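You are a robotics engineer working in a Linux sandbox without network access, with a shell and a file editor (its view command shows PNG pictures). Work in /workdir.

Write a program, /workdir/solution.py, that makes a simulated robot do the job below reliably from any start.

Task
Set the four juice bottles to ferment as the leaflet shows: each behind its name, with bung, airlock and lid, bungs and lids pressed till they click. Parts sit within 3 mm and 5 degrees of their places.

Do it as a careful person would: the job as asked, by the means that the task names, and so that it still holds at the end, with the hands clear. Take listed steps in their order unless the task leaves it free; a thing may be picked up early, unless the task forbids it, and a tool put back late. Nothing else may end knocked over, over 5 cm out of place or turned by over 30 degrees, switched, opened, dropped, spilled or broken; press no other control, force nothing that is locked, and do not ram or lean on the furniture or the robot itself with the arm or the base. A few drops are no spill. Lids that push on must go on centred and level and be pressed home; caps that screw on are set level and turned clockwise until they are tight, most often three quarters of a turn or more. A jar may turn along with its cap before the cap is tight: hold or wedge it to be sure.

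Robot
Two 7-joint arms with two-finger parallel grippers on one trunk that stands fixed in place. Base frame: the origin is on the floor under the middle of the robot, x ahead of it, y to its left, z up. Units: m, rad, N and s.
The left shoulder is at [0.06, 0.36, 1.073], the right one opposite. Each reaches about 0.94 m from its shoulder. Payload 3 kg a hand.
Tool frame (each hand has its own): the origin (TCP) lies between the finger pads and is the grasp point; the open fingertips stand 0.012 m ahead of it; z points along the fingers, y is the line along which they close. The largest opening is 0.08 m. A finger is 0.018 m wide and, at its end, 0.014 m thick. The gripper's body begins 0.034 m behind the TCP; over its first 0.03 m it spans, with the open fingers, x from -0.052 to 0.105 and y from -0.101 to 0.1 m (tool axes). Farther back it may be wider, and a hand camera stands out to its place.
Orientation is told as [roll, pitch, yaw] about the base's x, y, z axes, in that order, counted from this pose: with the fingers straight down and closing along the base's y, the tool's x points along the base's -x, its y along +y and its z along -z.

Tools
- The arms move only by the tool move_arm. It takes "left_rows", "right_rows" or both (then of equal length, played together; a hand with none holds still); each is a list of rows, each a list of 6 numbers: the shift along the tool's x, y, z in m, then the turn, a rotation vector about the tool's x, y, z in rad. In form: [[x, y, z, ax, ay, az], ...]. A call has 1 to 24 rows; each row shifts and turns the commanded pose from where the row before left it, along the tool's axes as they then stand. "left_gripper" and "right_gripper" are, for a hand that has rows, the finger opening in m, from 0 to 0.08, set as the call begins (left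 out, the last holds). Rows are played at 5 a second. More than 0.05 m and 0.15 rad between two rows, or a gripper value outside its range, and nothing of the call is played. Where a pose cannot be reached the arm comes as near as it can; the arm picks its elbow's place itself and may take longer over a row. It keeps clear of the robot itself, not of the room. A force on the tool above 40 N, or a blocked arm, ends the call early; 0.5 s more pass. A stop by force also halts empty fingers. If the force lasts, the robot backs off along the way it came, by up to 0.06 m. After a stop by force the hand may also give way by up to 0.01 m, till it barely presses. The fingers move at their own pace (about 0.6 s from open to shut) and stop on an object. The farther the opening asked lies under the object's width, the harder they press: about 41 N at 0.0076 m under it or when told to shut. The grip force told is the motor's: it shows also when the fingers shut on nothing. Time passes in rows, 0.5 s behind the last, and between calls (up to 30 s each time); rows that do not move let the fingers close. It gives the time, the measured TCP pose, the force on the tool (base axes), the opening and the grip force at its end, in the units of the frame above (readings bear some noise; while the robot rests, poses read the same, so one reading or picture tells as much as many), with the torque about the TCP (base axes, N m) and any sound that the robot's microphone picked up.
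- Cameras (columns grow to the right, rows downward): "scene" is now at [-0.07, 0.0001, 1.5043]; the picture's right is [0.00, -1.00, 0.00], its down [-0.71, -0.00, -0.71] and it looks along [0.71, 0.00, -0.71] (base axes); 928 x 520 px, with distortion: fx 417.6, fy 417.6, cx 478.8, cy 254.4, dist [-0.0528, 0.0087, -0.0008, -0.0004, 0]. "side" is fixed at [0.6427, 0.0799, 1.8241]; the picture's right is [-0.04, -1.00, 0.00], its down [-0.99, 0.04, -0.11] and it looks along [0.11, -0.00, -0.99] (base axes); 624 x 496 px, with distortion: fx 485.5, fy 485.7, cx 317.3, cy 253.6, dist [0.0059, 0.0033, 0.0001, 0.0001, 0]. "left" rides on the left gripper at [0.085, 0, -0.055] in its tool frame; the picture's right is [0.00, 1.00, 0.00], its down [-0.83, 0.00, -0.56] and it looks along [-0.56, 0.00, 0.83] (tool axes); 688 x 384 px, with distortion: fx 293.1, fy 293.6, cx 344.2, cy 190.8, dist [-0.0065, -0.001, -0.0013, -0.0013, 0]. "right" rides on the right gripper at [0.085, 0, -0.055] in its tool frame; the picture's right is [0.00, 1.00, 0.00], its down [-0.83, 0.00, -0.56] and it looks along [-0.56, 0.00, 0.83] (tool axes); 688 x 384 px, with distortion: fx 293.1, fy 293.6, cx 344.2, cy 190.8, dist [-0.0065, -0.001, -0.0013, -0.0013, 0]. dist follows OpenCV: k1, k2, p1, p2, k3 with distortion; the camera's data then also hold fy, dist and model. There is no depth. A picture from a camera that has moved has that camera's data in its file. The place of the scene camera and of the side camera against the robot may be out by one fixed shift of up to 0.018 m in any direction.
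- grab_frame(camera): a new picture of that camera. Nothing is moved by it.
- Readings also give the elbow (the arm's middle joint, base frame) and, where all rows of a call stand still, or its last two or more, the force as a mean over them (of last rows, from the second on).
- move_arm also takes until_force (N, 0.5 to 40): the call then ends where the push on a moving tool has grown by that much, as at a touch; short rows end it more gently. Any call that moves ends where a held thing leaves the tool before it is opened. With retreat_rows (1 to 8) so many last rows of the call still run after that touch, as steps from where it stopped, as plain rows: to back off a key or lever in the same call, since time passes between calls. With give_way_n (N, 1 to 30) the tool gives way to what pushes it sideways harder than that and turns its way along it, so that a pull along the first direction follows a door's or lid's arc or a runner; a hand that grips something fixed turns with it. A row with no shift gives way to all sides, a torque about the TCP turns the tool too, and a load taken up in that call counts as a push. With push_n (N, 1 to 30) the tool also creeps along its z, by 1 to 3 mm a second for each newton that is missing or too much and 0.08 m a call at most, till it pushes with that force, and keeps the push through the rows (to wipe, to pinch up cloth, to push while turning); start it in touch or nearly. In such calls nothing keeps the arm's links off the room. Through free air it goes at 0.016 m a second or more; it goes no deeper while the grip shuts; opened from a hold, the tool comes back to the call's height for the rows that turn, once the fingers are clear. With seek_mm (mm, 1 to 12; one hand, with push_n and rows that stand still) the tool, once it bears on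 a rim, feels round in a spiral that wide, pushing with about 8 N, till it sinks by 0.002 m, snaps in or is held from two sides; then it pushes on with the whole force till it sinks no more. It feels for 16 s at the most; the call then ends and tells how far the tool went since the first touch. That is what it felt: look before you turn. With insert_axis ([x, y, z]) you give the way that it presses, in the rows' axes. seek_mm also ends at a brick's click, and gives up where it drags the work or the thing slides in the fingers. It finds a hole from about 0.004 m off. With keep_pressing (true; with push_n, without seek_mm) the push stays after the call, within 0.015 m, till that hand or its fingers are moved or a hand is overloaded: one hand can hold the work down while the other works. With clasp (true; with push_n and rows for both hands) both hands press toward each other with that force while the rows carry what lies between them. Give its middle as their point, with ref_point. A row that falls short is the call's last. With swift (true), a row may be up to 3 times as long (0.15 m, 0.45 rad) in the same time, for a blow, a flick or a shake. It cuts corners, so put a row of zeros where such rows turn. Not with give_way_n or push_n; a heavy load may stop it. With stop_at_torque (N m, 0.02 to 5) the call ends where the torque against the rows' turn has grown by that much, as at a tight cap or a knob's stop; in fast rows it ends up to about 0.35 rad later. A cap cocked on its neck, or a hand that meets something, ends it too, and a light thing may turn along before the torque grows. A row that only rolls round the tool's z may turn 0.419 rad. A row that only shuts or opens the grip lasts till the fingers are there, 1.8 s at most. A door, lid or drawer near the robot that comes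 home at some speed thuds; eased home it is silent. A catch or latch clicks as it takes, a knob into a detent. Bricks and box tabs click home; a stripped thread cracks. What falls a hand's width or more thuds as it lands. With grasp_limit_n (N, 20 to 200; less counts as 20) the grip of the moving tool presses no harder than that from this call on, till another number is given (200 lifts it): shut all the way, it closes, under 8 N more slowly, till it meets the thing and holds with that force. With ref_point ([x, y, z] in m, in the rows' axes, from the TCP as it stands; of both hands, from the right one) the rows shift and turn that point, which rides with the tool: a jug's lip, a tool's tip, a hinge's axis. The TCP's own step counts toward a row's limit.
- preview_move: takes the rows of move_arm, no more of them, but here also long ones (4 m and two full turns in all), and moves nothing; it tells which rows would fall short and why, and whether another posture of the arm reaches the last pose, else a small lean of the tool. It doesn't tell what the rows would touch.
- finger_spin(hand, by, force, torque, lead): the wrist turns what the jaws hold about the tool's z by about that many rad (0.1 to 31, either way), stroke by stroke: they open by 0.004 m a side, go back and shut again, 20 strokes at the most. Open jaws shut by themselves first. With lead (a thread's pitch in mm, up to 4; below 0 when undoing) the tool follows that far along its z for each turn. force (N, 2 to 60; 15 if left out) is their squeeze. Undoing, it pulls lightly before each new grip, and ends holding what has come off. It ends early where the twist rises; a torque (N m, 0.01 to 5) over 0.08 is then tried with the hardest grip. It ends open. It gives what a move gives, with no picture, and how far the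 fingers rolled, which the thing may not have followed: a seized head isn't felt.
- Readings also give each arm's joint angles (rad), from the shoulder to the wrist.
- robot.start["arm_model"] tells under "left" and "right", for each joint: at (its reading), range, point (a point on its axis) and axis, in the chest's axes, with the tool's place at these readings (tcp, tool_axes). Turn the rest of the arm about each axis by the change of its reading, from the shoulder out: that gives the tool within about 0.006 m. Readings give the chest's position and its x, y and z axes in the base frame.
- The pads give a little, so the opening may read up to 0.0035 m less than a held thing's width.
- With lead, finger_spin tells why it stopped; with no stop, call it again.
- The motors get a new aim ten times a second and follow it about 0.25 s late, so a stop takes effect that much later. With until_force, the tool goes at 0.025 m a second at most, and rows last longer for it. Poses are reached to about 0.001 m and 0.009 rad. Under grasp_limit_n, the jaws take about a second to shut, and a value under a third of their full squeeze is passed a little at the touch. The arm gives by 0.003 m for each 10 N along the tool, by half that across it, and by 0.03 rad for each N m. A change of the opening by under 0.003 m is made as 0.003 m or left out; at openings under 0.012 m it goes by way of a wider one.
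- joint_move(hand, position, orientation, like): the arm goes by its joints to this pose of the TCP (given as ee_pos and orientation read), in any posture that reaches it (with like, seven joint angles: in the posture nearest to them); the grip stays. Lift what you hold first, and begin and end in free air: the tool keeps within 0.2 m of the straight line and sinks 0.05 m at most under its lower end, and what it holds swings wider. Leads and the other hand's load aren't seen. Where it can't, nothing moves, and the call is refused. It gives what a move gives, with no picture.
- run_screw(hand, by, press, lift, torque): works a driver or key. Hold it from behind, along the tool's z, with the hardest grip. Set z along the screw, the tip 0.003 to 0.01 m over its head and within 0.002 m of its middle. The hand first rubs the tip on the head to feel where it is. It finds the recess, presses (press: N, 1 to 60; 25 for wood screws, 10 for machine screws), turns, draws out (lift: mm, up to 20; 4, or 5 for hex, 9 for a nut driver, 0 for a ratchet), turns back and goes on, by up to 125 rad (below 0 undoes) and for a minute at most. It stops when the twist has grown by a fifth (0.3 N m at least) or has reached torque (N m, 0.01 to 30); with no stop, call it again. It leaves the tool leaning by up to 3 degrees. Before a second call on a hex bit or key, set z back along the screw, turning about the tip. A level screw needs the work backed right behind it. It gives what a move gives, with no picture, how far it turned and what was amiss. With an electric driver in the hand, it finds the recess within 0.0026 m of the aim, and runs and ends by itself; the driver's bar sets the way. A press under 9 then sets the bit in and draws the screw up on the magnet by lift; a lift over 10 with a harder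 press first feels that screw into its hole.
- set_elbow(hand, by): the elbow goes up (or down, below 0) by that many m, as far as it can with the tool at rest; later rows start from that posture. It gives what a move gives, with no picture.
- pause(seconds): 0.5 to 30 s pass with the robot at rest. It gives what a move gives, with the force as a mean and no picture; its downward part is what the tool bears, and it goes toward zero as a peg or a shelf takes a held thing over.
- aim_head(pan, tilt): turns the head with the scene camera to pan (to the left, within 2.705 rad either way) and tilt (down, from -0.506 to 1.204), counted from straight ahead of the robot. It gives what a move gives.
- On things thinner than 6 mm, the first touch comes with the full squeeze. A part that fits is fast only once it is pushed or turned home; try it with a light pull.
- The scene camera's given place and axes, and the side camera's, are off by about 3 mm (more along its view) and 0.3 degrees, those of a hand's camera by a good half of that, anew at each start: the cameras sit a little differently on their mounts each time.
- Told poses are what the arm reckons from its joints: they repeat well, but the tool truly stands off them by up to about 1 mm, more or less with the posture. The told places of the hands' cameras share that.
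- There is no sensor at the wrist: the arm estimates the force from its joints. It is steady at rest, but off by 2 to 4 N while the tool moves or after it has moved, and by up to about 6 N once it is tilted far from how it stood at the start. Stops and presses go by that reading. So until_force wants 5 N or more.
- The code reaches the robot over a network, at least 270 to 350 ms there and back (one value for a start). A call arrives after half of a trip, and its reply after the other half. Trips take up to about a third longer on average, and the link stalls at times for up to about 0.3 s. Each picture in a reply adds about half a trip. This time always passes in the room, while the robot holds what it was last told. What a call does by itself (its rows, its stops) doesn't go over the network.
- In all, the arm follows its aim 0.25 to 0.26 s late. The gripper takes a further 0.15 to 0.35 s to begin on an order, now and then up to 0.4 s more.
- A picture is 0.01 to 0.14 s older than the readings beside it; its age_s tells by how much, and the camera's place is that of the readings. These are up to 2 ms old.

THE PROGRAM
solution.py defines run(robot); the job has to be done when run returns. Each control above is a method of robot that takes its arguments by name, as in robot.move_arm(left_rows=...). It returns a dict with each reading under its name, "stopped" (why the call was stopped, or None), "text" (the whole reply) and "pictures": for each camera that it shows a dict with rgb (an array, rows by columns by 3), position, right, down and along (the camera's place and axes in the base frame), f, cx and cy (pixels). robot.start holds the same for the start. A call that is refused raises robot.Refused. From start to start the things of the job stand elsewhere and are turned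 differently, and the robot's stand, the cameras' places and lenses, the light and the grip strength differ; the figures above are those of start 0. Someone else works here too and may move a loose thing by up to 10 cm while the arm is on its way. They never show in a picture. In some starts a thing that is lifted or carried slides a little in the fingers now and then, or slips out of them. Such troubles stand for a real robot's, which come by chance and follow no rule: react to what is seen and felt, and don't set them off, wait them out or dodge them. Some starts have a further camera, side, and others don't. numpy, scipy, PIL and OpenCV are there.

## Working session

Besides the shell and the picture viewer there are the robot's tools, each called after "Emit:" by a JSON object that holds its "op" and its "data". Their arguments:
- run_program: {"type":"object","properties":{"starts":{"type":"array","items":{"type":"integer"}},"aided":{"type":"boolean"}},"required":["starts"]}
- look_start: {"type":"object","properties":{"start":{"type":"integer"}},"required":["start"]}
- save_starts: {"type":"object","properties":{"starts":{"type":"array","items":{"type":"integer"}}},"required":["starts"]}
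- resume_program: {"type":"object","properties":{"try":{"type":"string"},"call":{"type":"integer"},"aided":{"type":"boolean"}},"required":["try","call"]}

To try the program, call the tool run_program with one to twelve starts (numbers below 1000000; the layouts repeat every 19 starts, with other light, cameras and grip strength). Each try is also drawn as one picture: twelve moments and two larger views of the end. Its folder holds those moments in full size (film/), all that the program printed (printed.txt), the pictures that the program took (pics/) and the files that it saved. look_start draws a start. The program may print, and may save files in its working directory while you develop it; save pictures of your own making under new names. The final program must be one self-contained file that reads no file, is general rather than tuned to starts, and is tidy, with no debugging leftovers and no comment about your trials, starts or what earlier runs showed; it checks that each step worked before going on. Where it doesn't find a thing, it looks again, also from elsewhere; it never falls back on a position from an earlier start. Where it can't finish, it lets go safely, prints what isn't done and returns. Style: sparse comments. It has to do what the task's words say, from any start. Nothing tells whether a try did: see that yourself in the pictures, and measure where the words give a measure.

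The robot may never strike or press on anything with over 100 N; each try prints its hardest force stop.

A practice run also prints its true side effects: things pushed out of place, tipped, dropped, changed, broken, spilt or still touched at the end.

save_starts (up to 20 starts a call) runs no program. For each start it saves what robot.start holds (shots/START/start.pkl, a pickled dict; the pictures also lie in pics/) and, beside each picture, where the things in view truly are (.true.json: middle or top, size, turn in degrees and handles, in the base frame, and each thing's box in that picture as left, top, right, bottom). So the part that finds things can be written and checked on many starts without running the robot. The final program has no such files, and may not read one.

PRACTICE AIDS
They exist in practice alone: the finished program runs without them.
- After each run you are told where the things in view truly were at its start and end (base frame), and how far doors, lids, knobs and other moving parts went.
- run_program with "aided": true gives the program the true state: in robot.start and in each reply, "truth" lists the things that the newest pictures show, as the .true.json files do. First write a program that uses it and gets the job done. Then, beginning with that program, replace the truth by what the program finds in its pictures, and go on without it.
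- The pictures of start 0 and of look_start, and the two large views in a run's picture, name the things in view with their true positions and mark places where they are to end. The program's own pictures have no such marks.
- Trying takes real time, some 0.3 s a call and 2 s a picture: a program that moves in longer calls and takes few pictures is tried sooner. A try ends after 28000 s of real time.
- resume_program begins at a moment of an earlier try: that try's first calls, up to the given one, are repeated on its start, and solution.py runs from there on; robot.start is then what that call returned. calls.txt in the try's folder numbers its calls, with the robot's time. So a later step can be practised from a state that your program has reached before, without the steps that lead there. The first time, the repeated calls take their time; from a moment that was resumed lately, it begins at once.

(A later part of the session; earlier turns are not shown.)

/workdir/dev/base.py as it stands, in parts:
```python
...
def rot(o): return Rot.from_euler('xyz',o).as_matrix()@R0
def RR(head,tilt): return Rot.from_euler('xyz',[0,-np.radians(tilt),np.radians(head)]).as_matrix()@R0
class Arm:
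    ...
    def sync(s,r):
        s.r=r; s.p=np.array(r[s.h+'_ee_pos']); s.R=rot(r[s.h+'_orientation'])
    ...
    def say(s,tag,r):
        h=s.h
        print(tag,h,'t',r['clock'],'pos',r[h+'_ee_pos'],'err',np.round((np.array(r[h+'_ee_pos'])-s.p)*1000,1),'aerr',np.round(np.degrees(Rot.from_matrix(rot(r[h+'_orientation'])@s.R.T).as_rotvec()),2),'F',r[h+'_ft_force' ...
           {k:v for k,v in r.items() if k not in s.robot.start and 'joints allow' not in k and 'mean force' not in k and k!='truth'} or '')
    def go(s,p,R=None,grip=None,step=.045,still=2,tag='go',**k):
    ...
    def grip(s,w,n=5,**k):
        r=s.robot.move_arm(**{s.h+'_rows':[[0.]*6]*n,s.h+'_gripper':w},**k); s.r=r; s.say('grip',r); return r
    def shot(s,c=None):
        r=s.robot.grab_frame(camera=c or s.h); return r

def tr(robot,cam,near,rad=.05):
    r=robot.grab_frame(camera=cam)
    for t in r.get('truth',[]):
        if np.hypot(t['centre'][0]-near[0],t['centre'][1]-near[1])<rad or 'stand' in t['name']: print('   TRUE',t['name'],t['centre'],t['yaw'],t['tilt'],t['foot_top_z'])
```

View /workdir/dev/a.png

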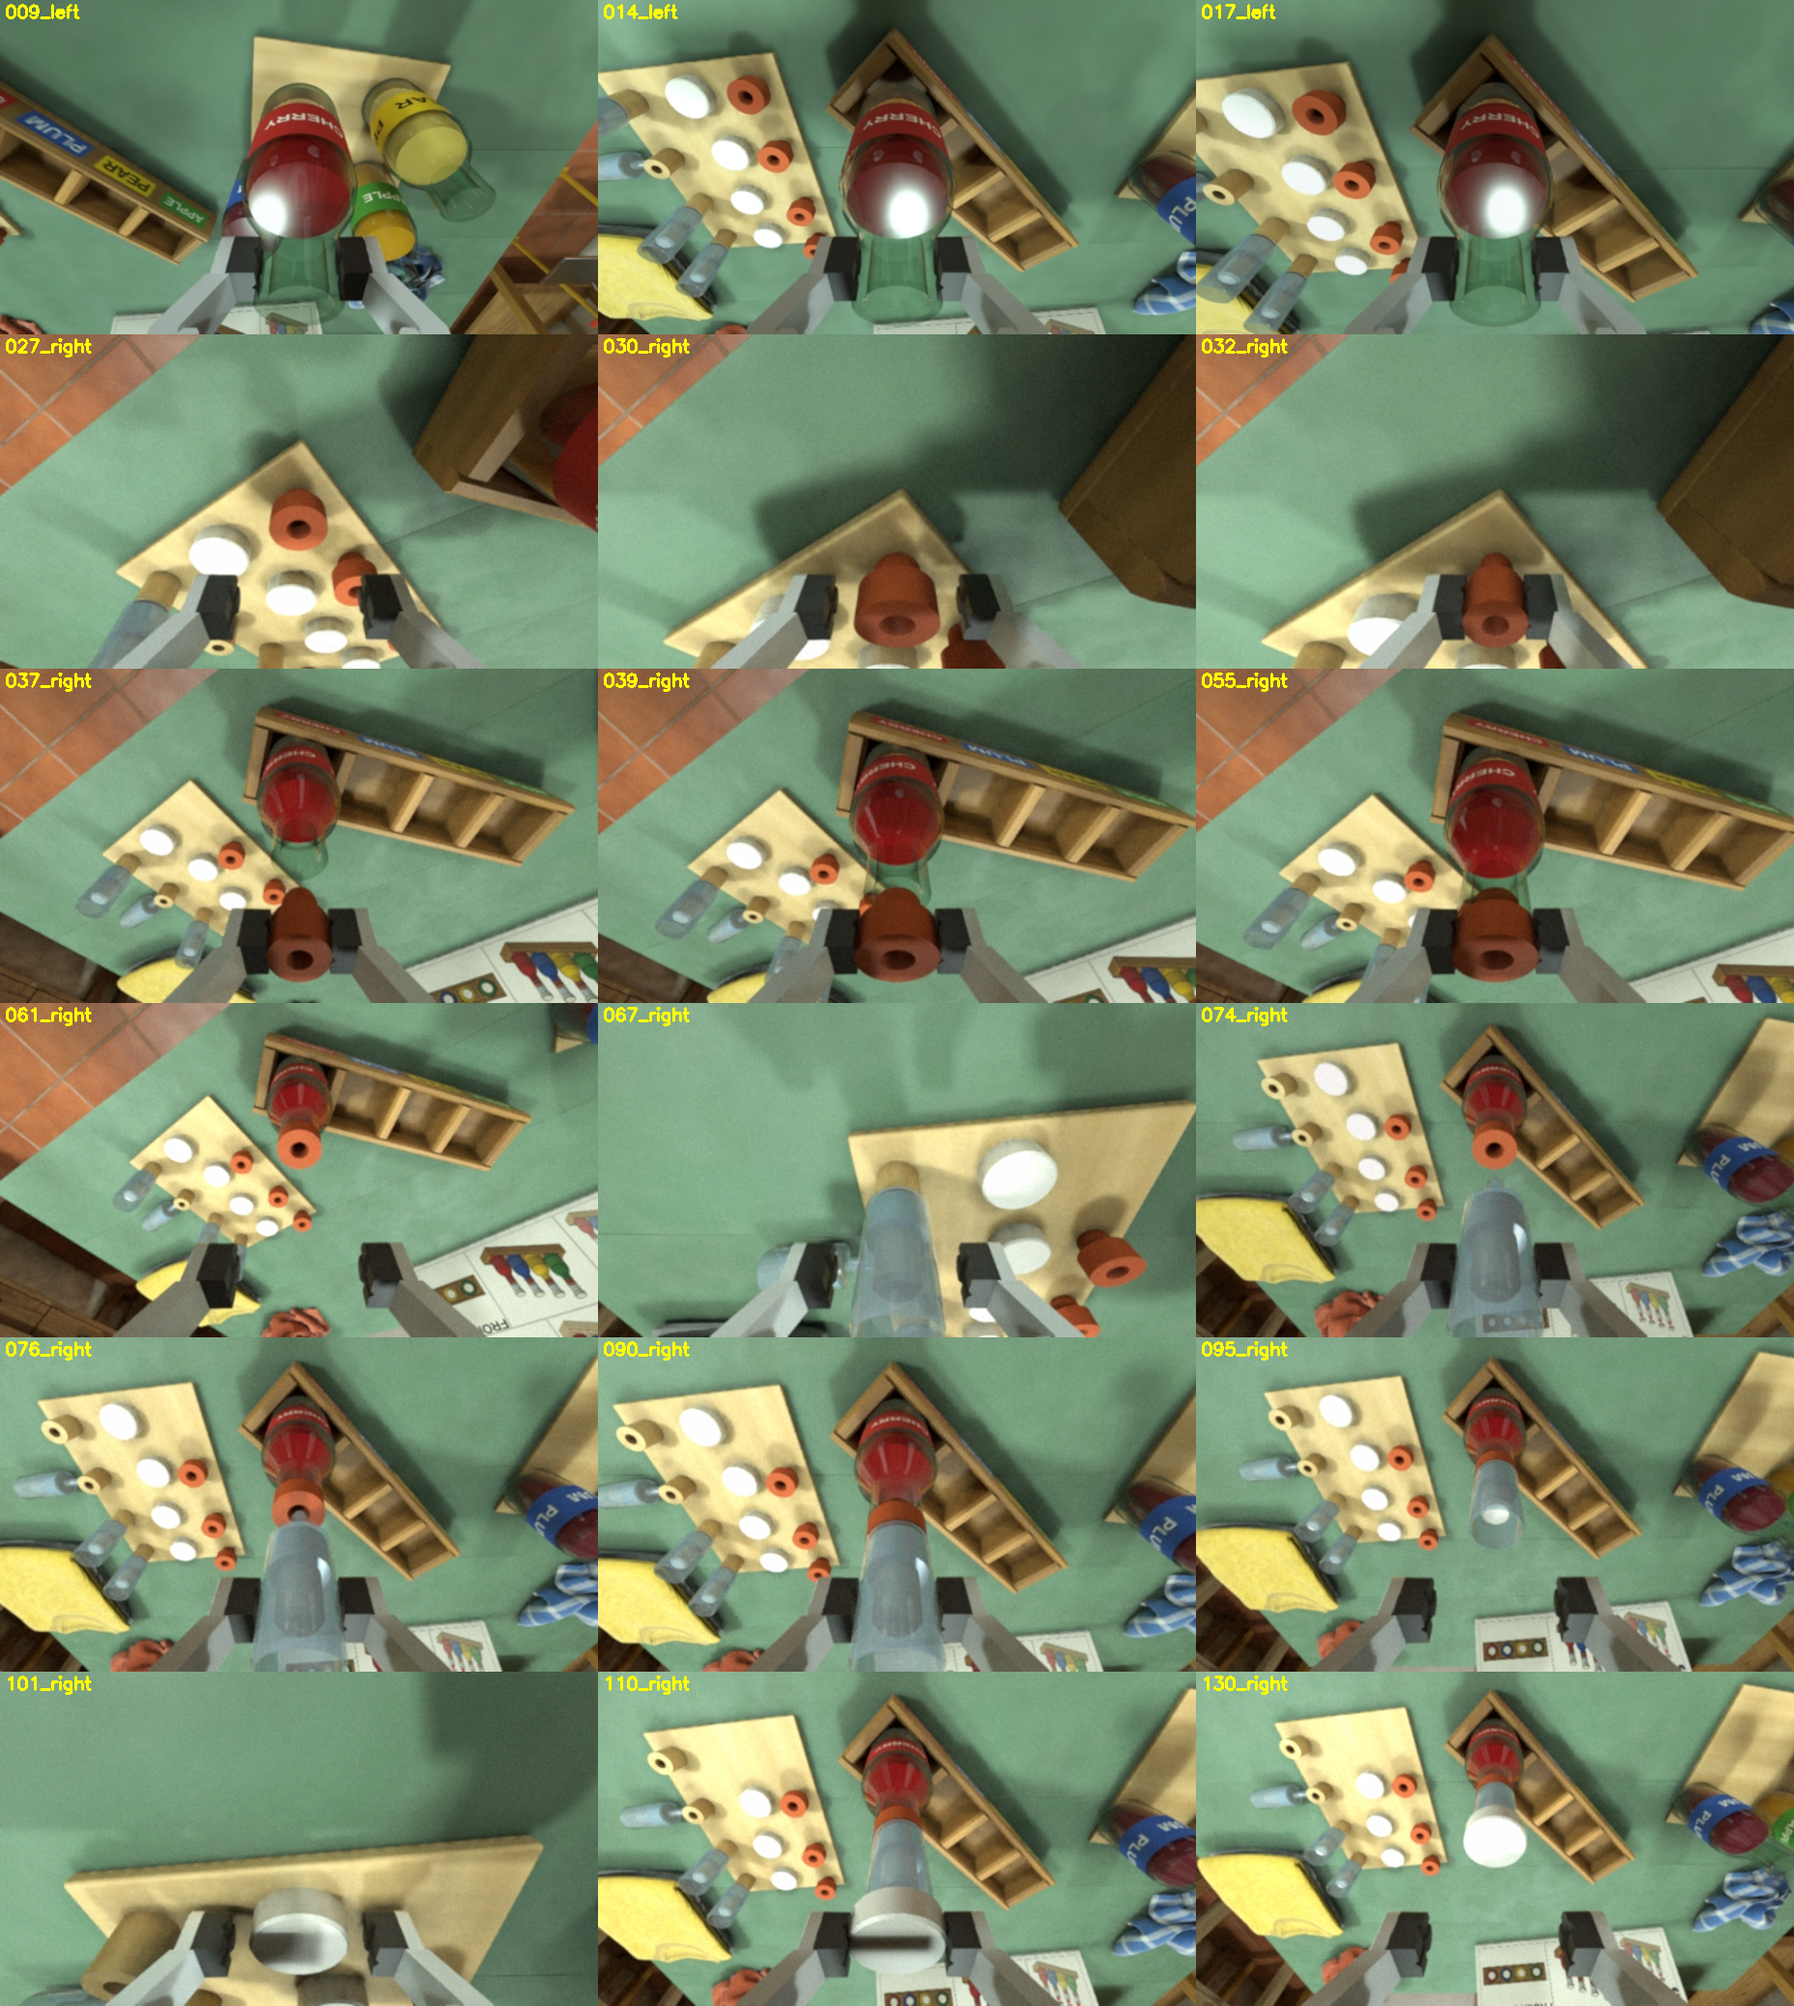

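```bash
cd /workdir; cat > dev/e4.py <<'E'
def run(robot):
    L,R=Arm(robot,'left'),Arm(robot,'right')
    R.go([.55,-.35,1.05],RR(0,0))
    c=np.array([.746,.046])+.114*np.array([-.7071,-.7071])
    L.go([.652,.302,.93],RR(0,0),grip=.055)
    L.go([.652,.302,.867])
    L.grip(0.0)
    L.go([.652,.302,.93])
    L.go([c[0]+.002,c[1]+.002,.93])
    L.go([c[0]+.002,c[1]+.002,.91])
    L.go([c[0]+.002,c[1]+.002,.86],step=.005,until_force=8,still=0); tr(robot,'left',c)
    L.grip(.055)
    L.go([c[0],c[1],.95]); tr(robot,'left',c)
    L.go([.55,.45,1.05])
    b=[.654,-.162]
    R.go([b[0],b[1],.95],RR(-30,0),grip=.048)
    R.go([b[0],b[1],.755])
    R.grip(0.027); R.shot()
    R.grip(0.048)
    R.grip(0.,grasp_limit_n=20,n=8); R.shot()
    R.go([b[0],b[1],.93])
    R.go([c[0]+.0015,c[1],.93])
    R.go([c[0]+.0015,c[1],.912])
    R.go([c[0]+.0015,c[1],.888],step=.003,until_force=6,still=0); tr(robot,'right',c)
    r=robot.move_arm(right_rows=[[0.]*6]*10,push_n=15); R.say('push15',r)
    r=robot.move_arm(right_rows=[[0.]*6]*10,push_n=28); R.say('push28',r); print(r['text']); tr(robot,'right',c)
    R.sync(r); R.grip(.048)
    R.go([c[0],c[1],.99]); tr(robot,'right',c)
    R.go([.62,-.42,.99],RR(0,0),grip=0.0,grasp_limit_n=200)
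    for h,t in ((0,0),(60,-30),(60,-45),(60,-60),(60,-75),(0,20),(-50,30),(-50,45)):
        p=[.66,-.44] if t>=0 else [.62,-.42]
        if t<0: h=120; p=[.60,-.42]
        if t>0: h=-60; p=[.66,-.52]
        R.go(p+[.86],RR(h,t),tag='over %d %d'%(h,t))
        R.go(p+[.80])
        R.go(p+[.72],step=.005,until_force=6,still=0,tag='TOUCH %d'%t)
        R.go(p+[.86])
        if t==-75: R.go([.62,-.42,.99],RR(0,0))
    R.go([.62,-.42,.99],RR(0,0))
    r=robot.set_elbow(hand='right',by=.3); print(r['text']); R.sync(r)
    L.go([.62,.12,1.0],RR(-45,0),grip=0.0)
    L.go([.70,.12,1.0]); L.go([.70,.12,.75])
    L.go([.76,.06,.75],step=.005,until_force=12,still=0,tag='PUSH');tr(robot,'left',c)
    L.go([.70,.12,.75]);L.go([.70,.12,1.0])
E
cat dev/base.py dev/e4.py > solution.py
```

```text
(no output)
```

Emit:
{"op": "run_program", "data": {"starts": [0], "aided": true}}

```text
start 0: the program ran to its end; ended at 159 s after 74 calls; force stops 1, the hardest at 40 N; side effects: none; picture: runs/005_start0/film.png
truly, at the start (base frame, m): oak bottle stand middle [0.746, 0.046, 0.742], turned -135.0 degrees; apple juice bottle middle [0.76, 0.385, 0.803], turned -97.0 degrees; clear airlock middle [0.667, -0.286, 0.769], turned -84.0 degrees; pear juice bottle middle [0.664, 0.397, 0.803], turned -97.0 degrees; clear airlock middle [0.738, -0.338, 0.735], turned 7.0 degrees; plum juice bottle middle [0.748, 0.26, 0.803], turned -104.0 degrees; clear airlock middle [0.792, -0.273, 0.769], turned -84.0 degrees; cherry juice bottle middle [0.652, 0.302, 0.803], turned -97.0 degrees; clear airlock middle [0.855, -0.266, 0.769], turned -84.0 degrees; bored bung middle [0.654, -0.162, 0.741], turned -84.0 degrees; white airlock lid middle [0.66, -0.224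, 0.735], turned -84.0 degrees; bored bung middle [0.717, -0.156, 0.741], turned -84.0 degrees; white airlock lid middle [0.72, -0.207, 0.735], turned -9.0 degrees; bored bung middle [0.795, -0.147, 0.741], turned 37.0 degrees; white airlock lid middle [0.786, -0.211, 0.735], turned -84.0 degrees; bored bung middle [0.859, -0.141, 0.741], turned -61.0 degrees
truly, at the end (base frame, m): oak bottle stand middle [0.752, 0.041, 0.742], turned -137.0 degrees; apple juice bottle middle [0.76, 0.385, 0.803], turned -97.0 degrees; clear airlock middle [0.667, -0.286, 0.769], turned -84.0 degrees; pear juice bottle middle [0.664, 0.397, 0.803], turned -97.0 degrees; clear airlock middle [0.738, -0.338, 0.735], turned 7.0 degrees; plum juice bottle middle [0.748, 0.26, 0.803], turned -104.0 degrees; clear airlock middle [0.792, -0.273, 0.769], turned -84.0 degrees; cherry juice bottle middle [0.669, -0.036, 0.805], turned -96.0 degrees; clear airlock middle [0.855, -0.266, 0.769], turned -84.0 degrees; bored bung middle [0.669, -0.036, 0.881], turned -86.0 degrees; white airlock lid middle [0.66, -0.224, 0.735], turned -84.0 degrees; bored bung middle [0.717, -0.156, 0.741], turned -84.0 degrees; white airlock lid middle [0.72, -0.207, 0.735], turned -9.0 degrees; bored bung middle [0.795, -0.147, 0.741], turned 37.0 degrees; white airlock lid middle [0.786, -0.211, 0.735], turned -84.0 degrees; bored bung middle [0.859, -0.141, 0.741], turned -61.0 degrees
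 0.09, -0.16]
left_grip_width: 0.0548
left_finger_force: 0.0
left_joint angles: [-0.009, -0.126, -0.169, 2.264, -0.024, 1.004, -0.164]
left_elbow: [0.101, 0.3741, 1.3969]
right_ee_pos: [0.6191, -0.4188, 0.9898]
right_orientation: [-0.002, 0.0, 0.007]
right_ft_force: [-0.6, 0.3, -1.5]
right_torque: [-0.01, -0.03, -0.03]
right_grip_width: 0.0
right_finger_force: 0.1
right_joint angles: [0.202, 0.141, -0.314, 2.119, 0.054, 0.888, -0.15]
right_elbow: [0.1849, -0.3602, 1.3751]
right hand out of reach, approached as far as the arm can: row 1
chest position: [-0.0, 0.0001, 1.0731]
chest axes: [[1.0, 0.0, 0.0], [0.0, 1.0, 0.0], [0.0, 0.0, 1.0]]
head pan, tilt: [0.0, 0.785]
stops so far: 1, the hardest at 40 N
go left t 148.0 pos [0.6206, 0.1206, 1.0007] err [0.6 0.6 0.7] aerr [ 0.2   0.12 -0.21] F [-0.9, -0.8, -0.7] w 0.0 32.0 Fm [-0.12, -0.85, 0.02] T [-0.04, 0.12, 0.09]   {'stops so far': '1, the hardest at 40 N'}
go left t 149.6 pos [0.7002, 0.1213, 1.0009] err [0.2 1.3 0.9] aerr [ 0.2   0.04 -0.09] F [-0.3, 1.3, 1.8] w 0.0 31.6 Fm [0.34, 1.24, 1.35] T [-0.12, 0.19, -0.06]   {'stops so far': '1, the hardest at 40 N'}
go left t 152.0 pos [0.7002, 0.1212, 0.7509] err [0.2 1.2 0.9] aerr [ 0.2   0.04 -0.09] F [1.7, -0.3, 1.6] w 0.0 31.6 Fm [1.59, -0.63, 0.89] T [0.09, 0.24, -0.01]   {'stops so far': '1, the hardest at 40 N'}
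PUSH left t 154.8 pos [0.7279, 0.0949, 0.7512] err [-32.1  34.9   1.2] aerr [ 0.16 -0.   -0.09] F [0.6, -0.3, 0.5] w 0.0 31.8 Fm None T [0.22, 0.13, -0.24] STOP stopped in row 10 (left hand): the force on the tool changed by as much as was asked; the commanded pose now lies on the row's line, as far along as the tool got {'stops so far': '1, the hardest at 40 N', 'stopped in row 10 (left hand)': "the force on the tool changed by as much as was asked; the commanded pose now lies on the row's line, as far along as the tool got"}
   TRUE oak bottle stand [0.752, 0.041, 0.742] -137.0 0 [0.72, 0.765]
   TRUE cherry juice bottle [0.669, -0.036, 0.805] -96.0 0 [0.73, 0.88]
   TRUE bored bung [0.669, -0.036, 0.881] -86.0 0 [0.868, 0.894]
go left t 156.7 pos [0.6994, 0.1199, 0.7492] err [-0.6 -0.1 -0.8] aerr [ 0.04  0.04 -0.  ] F [1.1, -0.9, 1.8] w 0.0 31.9 Fm [0.76, 0.14, 0.63] T [0.07, 0.22, -0.15]   {'stops so far': '1, the hardest at 40 N'}
go left t 159.1 pos [0.6985, 0.1199, 0.9998] err [-1.5 -0.1 -0.2] aerr [ 0.04  0.04 -0.  ] F [0.0, -0.2, 0.7] w 0.0 31.9 Fm [0.16, -0.19, 0.36] T [-0.05, 0.21, -0.14]   {'stops so far': '1, the hardest at 40 N'}
```

```bash
cd /workdir; d=$(ls -d runs/*_start0 | tail -1); cat $d/printed.txt | sed -e 's/ aerr \[[^]]*\]//; s/ Fm \[[^]]*\]//; s/ T \[[^]]*\]//; s/juice bottle//; s/stopped in row.*/STOPPED/' | grep -v "^go\|^left_\|^chest\|^head" | cut -c1-260 
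```

```text
grip left t 8.2 pos [0.6521, 0.302, 0.8675] err [0.1 0.  0.5] F [0.7, -0.2, 0.6] w 0.0297 40.8   
   TRUE oak bottle stand [0.746, 0.046, 0.742] -135.0 0 [0.72, 0.765]
   TRUE cherry  [0.666, -0.033, 0.805] -98.0 1 [0.73, 0.881]
grip left t 20.1 pos [0.6668, -0.0327, 0.8697] err [0. 0. 0.] F [2.1, -2.4, 1.6] w 0.0548 0.0   
   TRUE oak bottle stand [0.746, 0.046, 0.742] -135.0 0 [0.72, 0.765]
   TRUE cherry  [0.665, -0.033, 0.805] -98.0 0 [0.73, 0.88]
grip right t 32.6 pos [0.6532, -0.1619, 0.7545] err [-0.8  0.1 -0.5] F [-1.4, 0.4, 1.1] w 0.0283 4.6   
grip right t 35.3 pos [0.6532, -0.1619, 0.7545] err [-0.8  0.1 -0.5] F [-1.3, 0.4, 0.9] w 0.0483 0.2   
grip right t 38.8 pos [0.6532, -0.1619, 0.7546] err [-0.8  0.1 -0.4] F [-1.7, 0.4, 0.9] w 0.0253 17.0   
   TRUE oak bottle stand [0.746, 0.046, 0.742] -135.0 0 [0.72, 0.765]
   TRUE cherry  [0.665, -0.033, 0.805] -98.0 0 [0.73, 0.88]
   TRUE bored bung [0.668, -0.034, 0.893] -84.0 0 [0.88, 0.906]
push15 right t 50.4 pos [0.6667, -0.0326, 0.9004] err [-0.5  1.8 -6.1] F [-3.9, 1.2, 13.3] w 0.0295 19.5   
push28 right t 53.2 pos [0.6671, -0.0337, 0.8891] err [ -0.1   0.7 -17.4] F [-8.5, -2.3, 27.1] w 0.0295 20.1   {'heard': 'snap'}
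clock: 53.2
right_ee_pos: [0.6671, -0.0337, 0.8891]
right_orientation: [0.0, -0.005, -0.522]
right_ft_force: [-8.5, -2.3, 27.1]
right_mean force: [-7.03, -1.12, 22.62]
right_torque: [-0.33, 0.24, 0.06]
right_grip_width: 0.0295
right_finger_force: 20.1
right_joint angles: [0.424, 0.637, 0.082, 1.632, -0.068, 0.874, 1.056]
right_elbow: [0.2889, -0.249, 1.278]
right joints allow a turn about the tool's z of: [1.396, -5.061]
heard: snap
   TRUE oak bottle stand [0.746, 0.046, 0.742] -135.0 0 [0.72, 0.765]
   TRUE cherry  [0.667, -0.034, 0.805] -95.0 1 [0.73, 0.881]
   TRUE bored bung [0.668, -0.034, 0.881] -84.0 0 [0.868, 0.894]
grip right t 56.5 pos [0.6675, -0.034, 0.8892] err [ 0.4 -0.3  0.1] F [-1.5, 0.2, -0.3] w 0.0475 0.1   
   TRUE oak bottle stand [0.746, 0.046, 0.742] -135.0 0 [0.72, 0.765]
   TRUE cherry  [0.666, -0.034, 0.805] -95.0 0 [0.73, 0.88]
   TRUE bored bung [0.666, -0.034, 0.881] -84.0 0 [0.868, 0.894]
over 0 0 right t 64.0 pos [0.6583, -0.4408, 0.8424] err [ -1.7  -0.8 -17.6] F [-0.5, 1.0, 1.0] w 0.0 32.3   
TOUCH 0 right t 69.0 pos [0.6578, -0.4402, 0.7322] err [-2.2 -0.2 12.2] F [-2.3, 0.0, 0.8] w 0.0 31.5 Fm None STOP STOPPED
over 120 -30 right t 75.2 pos [0.6002, -0.4204, 0.86] err [ 0.2 -0.4  0. ] F [-1.0, -0.4, 1.8] w 0.0 31.2   
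TOUCH -30 right t 80.7 pos [0.5997, -0.4202, 0.7351] err [-0.3 -0.2 15.1] F [-2.5, 0.6, 3.7] w 0.0 0.1 Fm None STOP STOPPED
over 120 -45 right t 84.1 pos [0.6002, -0.4198, 0.8606] err [0.2 0.2 0.6] F [-0.9, -0.3, 3.3] w 0.0 0.0   {'stops so far': '1, the hardest at 40 N'}
TOUCH -45 right t 89.8 pos [0.5998, -0.4198, 0.7351] err [-0.2  0.2 15.1] F [-0.7, -0.7, 3.7] w 0.0 0.1 Fm None STOP STOPPED
over 120 -60 right t 93.2 pos [0.6, -0.419, 0.8598] err [ 0.   1.  -0.2] F [-2.3, -1.5, 4.6] w 0.0 0.1   {'stops so far': '1, the hardest at 40 N'}
TOUCH -60 right t 98.5 pos [0.6002, -0.4198, 0.7425] err [ 0.2  0.2 22.5] F [0.4, -1.4, 5.9] w 0.0 0.1 Fm None STOP STOPPED
over 120 -75 right t 101.9 pos [0.5997, -0.4204, 0.8604] err [-0.3 -0.4  0.4] F [-2.3, -2.7, 4.6] w 0.0 0.0   {'stops so far': '1, the hardest at 40 N'}
TOUCH -75 right t 106.7 pos [0.6, -0.4207, 0.7582] err [ 0.  -0.7 38.2] F [-1.3, -2.6, 6.0] w 0.0 0.0 Fm None STOP STOPPED
over -60 20 right t 116.0 pos [0.6597, -0.5196, 0.8614] err [-0.3  0.4  1.4] F [-1.3, 2.3, 2.1] w 0.0 0.0   {'stops so far': '1, the hardest at 40 N'}
TOUCH 20 right t 121.7 pos [0.6597, -0.5199, 0.7347] err [-0.3  0.1 14.7] F [-1.0, 0.0, 2.4] w 0.0 0.2 Fm None STOP STOPPED
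over -60 30 right t 125.1 pos [0.6604, -0.5196, 0.8599] err [ 0.4  0.4 -0.1] F [-1.4, 1.0, 1.3] w 0.0 0.1   {'stops so far': '1, the hardest at 40 N'}
TOUCH 30 right t 130.7 pos [0.6598, -0.5203, 0.7349] err [-0.2 -0.3 14.9] F [-1.2, 0.0, 4.0] w 0.0 0.0 Fm None STOP STOPPED
over -60 45 right t 134.1 pos [0.6602, -0.5199, 0.8595] err [ 0.2  0.1 -0.5] F [-2.2, -1.4, 2.4] w 0.0 0.1   {'stops so far': '1, the hardest at 40 N'}
TOUCH 45 right t 139.0 pos [0.6602, -0.5204, 0.7524] err [ 0.2 -0.4 32.4] F [-1.6, -1.4, 2.6] w 0.0 0.0 Fm None STOP STOPPED
clock: 145.2
right_ee_pos: [0.6191, -0.4188, 0.9898]
right_orientation: [-0.002, 0.0, 0.007]
right_ft_force: [-0.6, 0.3, -1.5]
right_torque: [-0.01, -0.03, -0.03]
right_grip_width: 0.0
right_finger_force: 0.1
right_joint angles: [0.202, 0.141, -0.314, 2.119, 0.054, 0.888, -0.15]
right_elbow: [0.1849, -0.3602, 1.3751]
right hand out of reach, approached as far as the arm can: row 1
stops so far: 1, the hardest at 40 N
PUSH left t 154.8 pos [0.7279, 0.0949, 0.7512] err [-32.1  34.9   1.2] F [0.6, -0.3, 0.5] w 0.0 31.8 Fm None STOP STOPPED
   TRUE oak bottle stand [0.752, 0.041, 0.742] -137.0 0 [0.72, 0.765]
   TRUE cherry  [0.669, -0.036, 0.805] -96.0 0 [0.73, 0.88]
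   TRUE bored bung [0.669, -0.036, 0.881] -86.0 0 [0.868, 0.894]
```

```bash
cd /workdir; d=$(ls -d runs/*_start0 | tail -1); grep -n -B3 -A1 -m1 "stops so far" $d/printed.txt | cut -c1-700; grep "^go\|^over" $d/printed.txt | sed -n '13,22p' | cut -c1-200
```

```text
66-go right t 70.8 pos [0.6597, -0.4402, 0.8599] err [-0.3 -0.2 -0.1] aerr [0. 0. 0.] F [-0.3, 3.1, 0.5] w 0.0 31.6 Fm [-0.92, 1.81, 1.39] T [-0.36, 0.12, 0.03]   
67-over 120 -30 right t 75.2 pos [0.6002, -0.4204, 0.86] err [ 0.2 -0.4  0. ] aerr [0.08 0.05 0.09] F [-1.0, -0.4, 1.8] w 0.0 31.2 Fm [-1.36, 0.08, 2.03] T [0.24, 0.05, -0.03]   
68-go right t 76.8 pos [0.6001, -0.4208, 0.7998] err [ 0.1 -0.8 -0.2] aerr [0.08 0.05 0.09] F [-1.2, -0.5, 1.4] w 0.0 31.7 Fm [-1.65, -0.38, 1.9] T [0.17, 0.1, 0.01]   
69:TOUCH -30 right t 80.7 pos [0.5997, -0.4202, 0.7351] err [-0.3 -0.2 15.1] aerr [ 0.13 -0.04  0.03] F [-2.5, 0.6, 3.7] w 0.0 0.1 Fm None T [0.07, -0.09, 0.09] STOP stopped in row 16 (right hand): the force on the tool passed its limit at 40 N (the readings are from after the stop); the commanded pose is now the measured one {'stops so far': '1, the hardest at 40 N', 'stopped in row 16 (right hand)': 'the force on the tool passed its limit at 40 N (the readings are from after the stop); the commanded pose is now the measured one'}
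70-go right t 82.5 pos [0.6001, -0.4198, 0.8603] err [0.1 0.2 0.3] aerr [-0.05 -0.03  0.  ] F [-1.2, 1.7, 2.6] w 0.0 0.0 Fm [-1.38, 0.71, 2.78] T [-0.02, -0.07, -0.05]   {'stops so far': '1, the hardest at 40 N'}
go right t 43.3 pos [0.6665, -0.0344, 0.9299] err [-0.4  0.2 -0.1] aerr [-0.1   0.06  0.09] F [-2.0, 0.9, 1.0] w 0.0253 17.4 Fm [-1.02, 0.47, 1.05] T [-0.03, -0.23, 0.04]   
go right t 45.2 pos [0.6663, -0.0346, 0.9115] err [-0.6  0.  -0.5] aerr [-0.1   0.06  0.09] F [-1.3, 1.2, 0.3] w 0.0293 21.9 Fm [-0.88, 1.5, 0.66] T [-0.08, -0.11, 0.02]   
go right t 47.1 pos [0.6672, -0.0344, 0.9065] err [ 0.3  0.2 18.5] aerr [-0.1   0.06  0.09] F [-0.7, 0.5, 1.9] w 0.0293 22.3 Fm None T [-0.04, 0.02, 0.06] STOP stopped in row 5 (right hand): the force
go right t 58.4 pos [0.6646, -0.0353, 0.974] err [ -0.8  -0.7 -16. ] aerr [ 0.04  0.31 -0.  ] F [0.8, -0.1, 0.8] w 0.0475 0.1 Fm [0.03, -0.18, 0.82] T [0.16, 0.18, 0.03]   
go right t 62.0 pos [0.6185, -0.4212, 0.9722] err [ -1.5  -1.2 -17.8] aerr [ 0.11  0.11 -0.29] F [-2.2, 2.0, 1.4] w 0.0 31.8 Fm [-2.17, 1.64, 1.19] T [-0.08, -0.13, -0.03]   
over 0 0 right t 64.0 pos [0.6583, -0.4408, 0.8424] err [ -1.7  -0.8 -17.6] aerr [ 0.11  0.11 -0.29] F [-0.5, 1.0, 1.0] w 0.0 32.3 Fm [-0.16, 0.35, 0.87] T [-0.12, -0.05, 0.06]   
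go right t 65.6 pos [0.6583, -0.4397, 0.7827] err [ -1.7   0.3 -17.3] aerr [ 0.11  0.11 -0.29] F [-1.5, 0.1, 1.8] w 0.0 32.0 Fm [-1.25, 0.32, 1.52] T [0.01, -0.09, 0.14]   
go right t 70.8 pos [0.6597, -0.4402, 0.8599] err [-0.3 -0.2 -0.1] aerr [0. 0. 0.] F [-0.3, 3.1, 0.5] w 0.0 31.6 Fm [-0.92, 1.81, 1.39] T [-0.36, 0.12, 0.03]   
over 120 -30 right t 75.2 pos [0.6002, -0.4204, 0.86] err [ 0.2 -0.4  0. ] aerr [0.08 0.05 0.09] F [-1.0, -0.4, 1.8] w 0.0 31.2 Fm [-1.36, 0.08, 2.03] T [0.24, 0.05, -0.03]   
go right t 76.8 pos [0.6001, -0.4208, 0.7998] err [ 0.1 -0.8 -0.2] aerr [0.08 0.05 0.09] F [-1.2, -0.5, 1.4] w 0.0 31.7 Fm [-1.65, -0.38, 1.9] T [0.17, 0.1, 0.01]   
```

```bash
cd /workdir; cat > dev/e5.py <<'E'
def run(robot):
    L,R=Arm(robot,'left'),Arm(robot,'right')
    R.go([.62,-.44,.99],RR(0,0),grip=0.0)
    p=[.58,-.44]
    R.go(p+[.90],RR(120,-75))
    for tl,roll in ((-75,0),(-75,10),(-75,20),(-75,-10),(-75,-20),(-68,0),(-85,0)):
        M=RR(120,tl)@Rot.from_euler('z',roll,degrees=True).as_matrix()
        R.go(p+[.82],M)
        R.go(p+[.72],step=.003,until_force=6,still=0,tag='TOUCH %d %d'%(tl,roll))
        R.go(p+[.82])
    R.go([.62,-.44,.99],RR(0,0))
E
cat dev/base.py dev/e5.py > solution.py
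```

```text
(no output)
```

Emit:
{"op": "run_program", "data": {"starts": [9]}}

```text
start 9: the program ran to its end; ended at 73 s after 24 calls; force stops 0; side effects: none; picture: runs/006_start9/film.png
truly, at the start (base frame, m): oak bottle stand middle [0.663, 0.085, 0.742], turned 107.0 degrees; apple juice bottle middle [0.726, 0.421, 0.803], turned -104.0 degrees; clear airlock middle [0.617, -0.247, 0.769], turned -90.0 degrees; pear juice bottle middle [0.633, 0.445, 0.803], turned -104.0 degrees; clear airlock middle [0.68, -0.247, 0.769], turned -90.0 degrees; plum juice bottle middle [0.703, 0.328, 0.803], turned -104.0 degrees; clear airlock middle [0.743, -0.247, 0.769], turned -90.0 degrees; cherry juice bottle middle [0.61, 0.352, 0.803], turned -104.0 degrees; clear airlock middle [0.806, -0.247, 0.769], turned -90.0 degrees; bored bung middle [0.617, -0.123, 0.741], turned -90.0 degrees; white airlock lid middle [0.617, -0.185, 0.735], turned -90.0 degrees; bored bung middle [0.664, -0.123, 0.741], turned 14.0 degrees; white airlock lid middle [0.68, -0.185, 0.735], turned -90.0 degrees; bored bung middle [0.743, -0.123, 0.741], turned -90.0 degrees; white airlock lid middle [0.743, -0.185, 0.735], turned -90.0 degrees; bored bung middle [0.806, -0.123, 0.741], turned -90.0 degrees
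truly, at the end (base frame, m): oak bottle stand middle [0.663, 0.085, 0.742], turned 107.0 degrees; apple juice bottle middle [0.726, 0.421, 0.803], turned -104.0 degrees; clear airlock middle [0.617, -0.247, 0.769], turned -90.0 degrees; pear juice bottle middle [0.633, 0.445, 0.803], turned -104.0 degrees; clear airlock middle [0.68, -0.247, 0.769], turned -90.0 degrees; plum juice bottle middle [0.703, 0.328, 0.803], turned -104.0 degrees; clear airlock middle [0.743, -0.247, 0.769], turned -90.0 degrees; cherry juice bottle middle [0.61, 0.352, 0.803], turned -104.0 degrees; clear airlock middle [0.806, -0.247, 0.769], turned -90.0 degrees; bored bung middle [0.617, -0.123, 0.741], turned -90.0 degrees; white airlock lid middle [0.617, -0.185, 0.735], turned -90.0 degrees; bored bung middle [0.664, -0.123, 0.741], turned 14.0 degrees; white airlock lid middle [0.68, -0.185, 0.735], turned -90.0 degrees; bored bung middle [0.743, -0.123, 0.741], turned -90.0 degrees; white airlock lid middle [0.743, -0.185, 0.735], turned -90.0 degrees; bored bung middle [0.806, -0.123, 0.741], turned -90.0 degrees
.3 pos [0.581, -0.4403, 0.7604] err [ 1.  -0.3 40.4] aerr [ 0.52  0.04 -0.1 ] F [-0.5, 3.5, 0.5] w 0.0 20.8 Fm None T [-0.08, 0.3, -0.28] STOP stopped in row 22 (right hand): the force on the tool changed by as much as was asked; the commanded pose now lies on the row's line, as far along as the tool got {'stopped in row 22 (right hand)': "the force on the tool changed by as much as was asked; the commanded pose now lies on the row's line, as far along as the tool got"}
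go right t 50.0 pos [0.5799, -0.4397, 0.8201] err [-0.1  0.3  0.1] aerr [-0.15 -0.21 -0.03] F [-1.6, 4.0, -0.4] w 0.0 20.0 Fm [-1.7, 4.17, -0.34] T [-0.15, 0.33, -0.44]   
go right t 51.8 pos [0.5798, -0.44, 0.8201] err [-0.2  0.   0.1] aerr [-0.29 -0.09 -0.07] F [-1.7, 4.1, -0.6] w 0.0 19.8 Fm [-1.62, 4.03, -0.39] T [-0.17, 0.33, -0.33]   
TOUCH -68 0 right t 57.7 pos [0.5799, -0.4402, 0.7518] err [-0.1 -0.2 31.8] aerr [-0.21  0.   -0.06] F [-0.9, 5.4, 1.7] w 0.0 20.5 Fm None T [-0.13, 0.39, -0.41] STOP stopped in row 24 (right hand): the force on the tool changed by as much as was asked; the commanded pose now lies on the row's line, as far along as the tool got {'stopped in row 24 (right hand)': "the force on the tool changed by as much as was asked; the commanded pose now lies on the row's line, as far along as the tool got"}
go right t 59.4 pos [0.5794, -0.44, 0.8196] err [-0.6  0.  -0.4] aerr [-0.1  -0.06 -0.  ] F [-1.5, 5.5, -1.3] w 0.0 20.8 Fm [-1.66, 5.48, -1.03] T [-0.34, 0.27, -0.38]   
go right t 61.2 pos [0.5799, -0.4399, 0.8196] err [-0.1  0.1 -0.4] aerr [ 0.11 -0.02 -0.2 ] F [-0.6, 5.5, -0.8] w 0.0 19.9 Fm [-0.36, 5.56, -0.9] T [-0.16, 0.41, -0.5]   
TOUCH -85 0 right t 66.0 pos [0.5801, -0.4408, 0.7677] err [ 0.1 -0.8 47.7] aerr [ 0.19  0.08 -0.14] F [-0.6, 3.5, 0.6] w 0.0 20.4 Fm None T [0.03, 0.41, -0.38] STOP stopped in row 20 (right hand): the force on the tool changed by as much as was asked; the commanded pose now lies on the row's line, as far along as the tool got {'stopped in row 20 (right hand)': "the force on the tool changed by as much as was asked; the commanded pose now lies on the row's line, as far along as the tool got"}
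go right t 67.7 pos [0.5798, -0.4403, 0.8201] err [-0.2 -0.3  0.1] aerr [-0.51 -0.26  0.23] F [-2.0, 4.1, -0.4] w 0.0 20.1 Fm [-1.92, 4.22, -0.43] T [-0.12, 0.48, -0.37]   
go right t 72.5 pos [0.6201, -0.4391, 0.9902] err [0.1 0.9 0.2] aerr [-0.17 -0.29  0.29] F [-1.9, 1.5, -1.8] w 0.0 20.2 Fm [-1.94, 1.7, -2.12] T [-0.08, -0.14, -0.16]
```

```bash
cd /workdir; d=$(ls -d runs/*_start9 | tail -1); grep TOUCH $d/printed.txt | cut -c1-170
```

```text
TOUCH -75 0 right t 13.8 pos [0.5804, -0.4402, 0.7585] err [ 0.4 -0.2 38.5] aerr [ 0.12  0.14 -0.13] F [-1.4, 4.2, 1.5] w 0.0 20.3 Fm None T [-0.16, 0.37, -0.23] STOP sto
TOUCH -75 10 right t 22.4 pos [0.5805, -0.4409, 0.7606] err [ 0.5 -0.9 40.6] aerr [-0.15  0.03  0.1 ] F [-1.7, 3.4, 0.1] w 0.0 19.8 Fm None T [0.03, 0.44, -0.14] STOP sto
TOUCH -75 20 right t 30.9 pos [0.5801, -0.4411, 0.7609] err [ 0.1 -1.1 40.9] aerr [ 0.09 -0.17  0.03] F [-0.5, 3.7, -0.1] w 0.0 20.4 Fm None T [-0.06, 0.37, -0.33] STOP s
TOUCH -75 -10 right t 39.8 pos [0.5801, -0.4403, 0.7607] err [ 0.1 -0.3 40.7] aerr [-0.19  0.05  0.12] F [-1.3, 3.6, 2.7] w 0.0 20.0 Fm None T [0.03, 0.5, -0.23] STOP sto
TOUCH -75 -20 right t 48.3 pos [0.581, -0.4403, 0.7604] err [ 1.  -0.3 40.4] aerr [ 0.52  0.04 -0.1 ] F [-0.5, 3.5, 0.5] w 0.0 20.8 Fm None T [-0.08, 0.3, -0.28] STOP sto
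TOUCH -68 0 right t 57.7 pos [0.5799, -0.4402, 0.7518] err [-0.1 -0.2 31.8] aerr [-0.21  0.   -0.06] F [-0.9, 5.4, 1.7] w 0.0 20.5 Fm None T [-0.13, 0.39, -0.41] STOP sto
TOUCH -85 0 right t 66.0 pos [0.5801, -0.4408, 0.7677] err [ 0.1 -0.8 47.7] aerr [ 0.19  0.08 -0.14] F [-0.6, 3.5, 0.6] w 0.0 20.4 Fm None T [0.03, 0.41, -0.38] STOP stop
```

```bash
cd /workdir; cat > dev/e6.py <<'E'
def run(robot):
    L,R=Arm(robot,'left'),Arm(robot,'right')
    def m(A,r,p):
        M=rot(r[A.h+'_orientation']); print('MOUNT',A.h,M.T@(p['position']-np.array(r[A.h+'_ee_pos']))*1000,M.T@p['along'],M.T@p['right'])
    for A in (L,R): m(A,robot.start,robot.start['pictures'][A.h])
    for A,sg in ((L,1),(R,-1)):
        for p,h,t in (([.55,.35,1.05],0,0),([.65,.2,1.0],-60,-20),([.8,.1,1.0],-190,-25),([.6,.3,1.0],-90,0),([.55,.45,1.05],0,0)):
            A.go([p[0],p[1]*sg,p[2]],RR(h*sg/2,t)); A.go([p[0],p[1]*sg,p[2]],RR(h*sg,t))
            r=robot.pause(seconds=.5); m(A,r,A.shot()['pictures'][A.h]); print(r[A.h+'_joint angles'],r[A.h+'_elbow'])
E
cat dev/base.py dev/e6.py > solution.py
```

```text
(no output)
```

Emit:
{"op": "run_program", "data": {"starts": [7]}}

```text
start 7: the program ran to its end; ended at 72 s after 40 calls; force stops 0; side effects: none; picture: runs/007_start7/film.png
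truly, at the start (base frame, m): oak bottle stand middle [0.779, -0.053, 0.742], turned -20.0 degrees; apple juice bottle middle [0.797, 0.269, 0.803], turned -108.0 degrees; clear airlock middle [0.639, -0.378, 0.769], turned -95.0 degrees; pear juice bottle middle [0.705, 0.299, 0.803], turned -108.0 degrees; clear airlock middle [0.702, -0.383, 0.769], turned -95.0 degrees; plum juice bottle middle [0.767, 0.178, 0.803], turned -108.0 degrees; clear airlock middle [0.764, -0.388, 0.769], turned -95.0 degrees; cherry juice bottle middle [0.676, 0.208, 0.803], turned -108.0 degrees; clear airlock middle [0.827, -0.394, 0.769], turned -95.0 degrees; bored bung middle [0.641, -0.26, 0.741], turned -36.0 degrees; white airlock lid middle [0.644, -0.316, 0.735], turned -95.0 degrees; bored bung middle [0.712, -0.26, 0.741], turned -95.0 degrees; white airlock lid middle [0.707, -0.322, 0.735], turned -95.0 degrees; bored bung middle [0.774, -0.265, 0.741], turned -95.0 degrees; white airlock lid middle [0.769, -0.327, 0.735], turned -95.0 degrees; bored bung middle [0.837, -0.27, 0.741], turned -95.0 degrees
truly, at the end (base frame, m): oak bottle stand middle [0.779, -0.053, 0.742], turned -20.0 degrees; apple juice bottle middle [0.797, 0.269, 0.803], turned -108.0 degrees; clear airlock middle [0.639, -0.378, 0.769], turned -95.0 degrees; pear juice bottle middle [0.705, 0.299, 0.803], turned -108.0 degrees; clear airlock middle [0.702, -0.383, 0.769], turned -95.0 degrees; plum juice bottle middle [0.767, 0.178, 0.803], turned -108.0 degrees; clear airlock middle [0.764, -0.388, 0.769], turned -95.0 degrees; cherry juice bottle middle [0.676, 0.208, 0.803], turned -108.0 degrees; clear airlock middle [0.827, -0.394, 0.769], turned -95.0 degrees; bored bung middle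 [0.641, -0.26, 0.741], turned -36.0 degrees; white airlock lid middle [0.644, -0.316, 0.735], turned -95.0 degrees; bored bung middle [0.712, -0.26, 0.741], turned -95.0 degrees; white airlock lid middle [0.707, -0.322, 0.735], turned -95.0 degrees; bored bung middle [0.774, -0.265, 0.741], turned -95.0 degrees; white airlock lid middle [0.769, -0.327, 0.735], turned -95.0 degrees; bored bung middle [0.837, -0.27, 0.741], turned -95.0 degrees
-0.11, 0.19, 0.01]   
go right t 39.6 pos [0.5496, -0.3502, 1.0498] err [-0.4 -0.2 -0.2] aerr [ 0.    0.   -0.17] F [1.4, 0.1, 0.6] w 0.08 0.1 Fm [1.32, 0.19, 0.48] T [-0.11, 0.18, 0.01]   
MOUNT right [ 85.499   -0.4565 -55.9   ] [-0.562  -0.      0.8271] [-0.0003  1.     -0.0002]
[0.007, -0.147, 0.012, 2.297, 0.003, 0.993, 0.021] [0.0948, -0.359, 1.3982]
go right t 43.8 pos [0.6495, -0.1998, 0.9994] err [-0.5  0.2 -0.6] aerr [ 0.14  0.08 -0.15] F [-0.3, -1.5, 1.9] w 0.08 0.0 Fm [-0.24, -0.61, 1.42] T [0.13, 0.03, -0.08]   
go right t 45.9 pos [0.65, -0.2, 0.9999] err [ 0.   0.  -0.1] aerr [0.18 0.08 0.04] F [-0.4, -0.7, 1.6] w 0.08 0.1 Fm [-0.25, -0.14, 1.77] T [0.05, 0.12, 0.09]   
MOUNT right [ 86.107    0.3621 -55.6319] [-0.5616  0.0009  0.8274] [ 0.0006  1.0001 -0.0008]
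[0.168, 0.421, 0.195, 1.651, -0.302, 1.365, -0.586] [0.257, -0.3099, 1.3279]
go right t 49.8 pos [0.7825, -0.1118, 1.0] err [-17.5 -11.8   0. ] aerr [ 0.72 -0.17 -4.09] F [1.8, 0.8, 1.6] w 0.08 0.0 Fm None T [0.01, 0.12, 0.07]   {'right hand out of reach, approached as far as the arm can': 'row 5 (row 5: the arm is stretched; short by 0.021 m and 0.07 rad)'}
go right t 53.7 pos [0.7999, -0.0994, 0.9991] err [-0.1  0.6 -0.9] aerr [ 0.04 -0.21 -0.28] F [1.8, -0.1, 1.1] w 0.08 0.0 Fm [1.68, -0.24, 0.74] T [-0.08, 0.19, 0.26]   
MOUNT right [ 84.6117   0.6436 -56.4306] [-0.5633  0.0006  0.8263] [ 0.0011  1.     -0.0001]
[-0.091, 0.693, 0.555, 1.489, -0.649, 0.675, -2.592] [0.3192, -0.34, 1.2711]
go right t 60.7 pos [0.5996, -0.2999, 1.0001] err [-0.4  0.1  0.1] aerr [ 0.08  0.24 -0.08] F [1.6, 0.6, 1.0] w 0.08 0.0 Fm [1.49, 0.43, 1.1] T [-0.18, 0.32, 0.12]   
go right t 63.2 pos [0.5997, -0.2994, 1.0002] err [-0.3  0.6  0.2] aerr [-0.23  0.23 -0.1 ] F [1.7, 0.6, 0.2] w 0.08 0.1 Fm [1.72, 0.61, -0.04] T [-0.16, 0.24, 0.15]   
MOUNT right [ 85.4251   0.6704 -55.8565] [-0.563  -0.0004  0.8265] [0.001  1.     0.0011]
[-0.155, 0.072, 0.272, 2.175, -0.028, 0.901, -1.436] [0.1639, -0.3541, 1.3818]
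go right t 68.8 pos [0.549, -0.4494, 1.0509] err [-1.   0.6  0.9] aerr [-0.11 -0.17  0.23] F [1.1, 1.1, 0.5] w 0.08 0.2 Fm [0.95, 1.07, 0.62] T [-0.17, 0.25, 0.09]   
go right t 70.2 pos [0.5491, -0.4493, 1.0508] err [-0.9  0.7  0.8] aerr [-0.11 -0.17  0.23] F [1.1, 1.0, 0.3] w 0.08 0.1 Fm [1.05, 1.07, 0.47] T [-0.16, 0.24, 0.09]   
MOUNT right [ 85.9356  -0.8679 -56.1564] [-0.5632  0.0009  0.8263] [ 0.0008  1.     -0.0005]
[-0.311, -0.129, 0.126, 2.274, 0.019, 0.991, -0.199] [0.1021, -0.3619, 1.3971]
```

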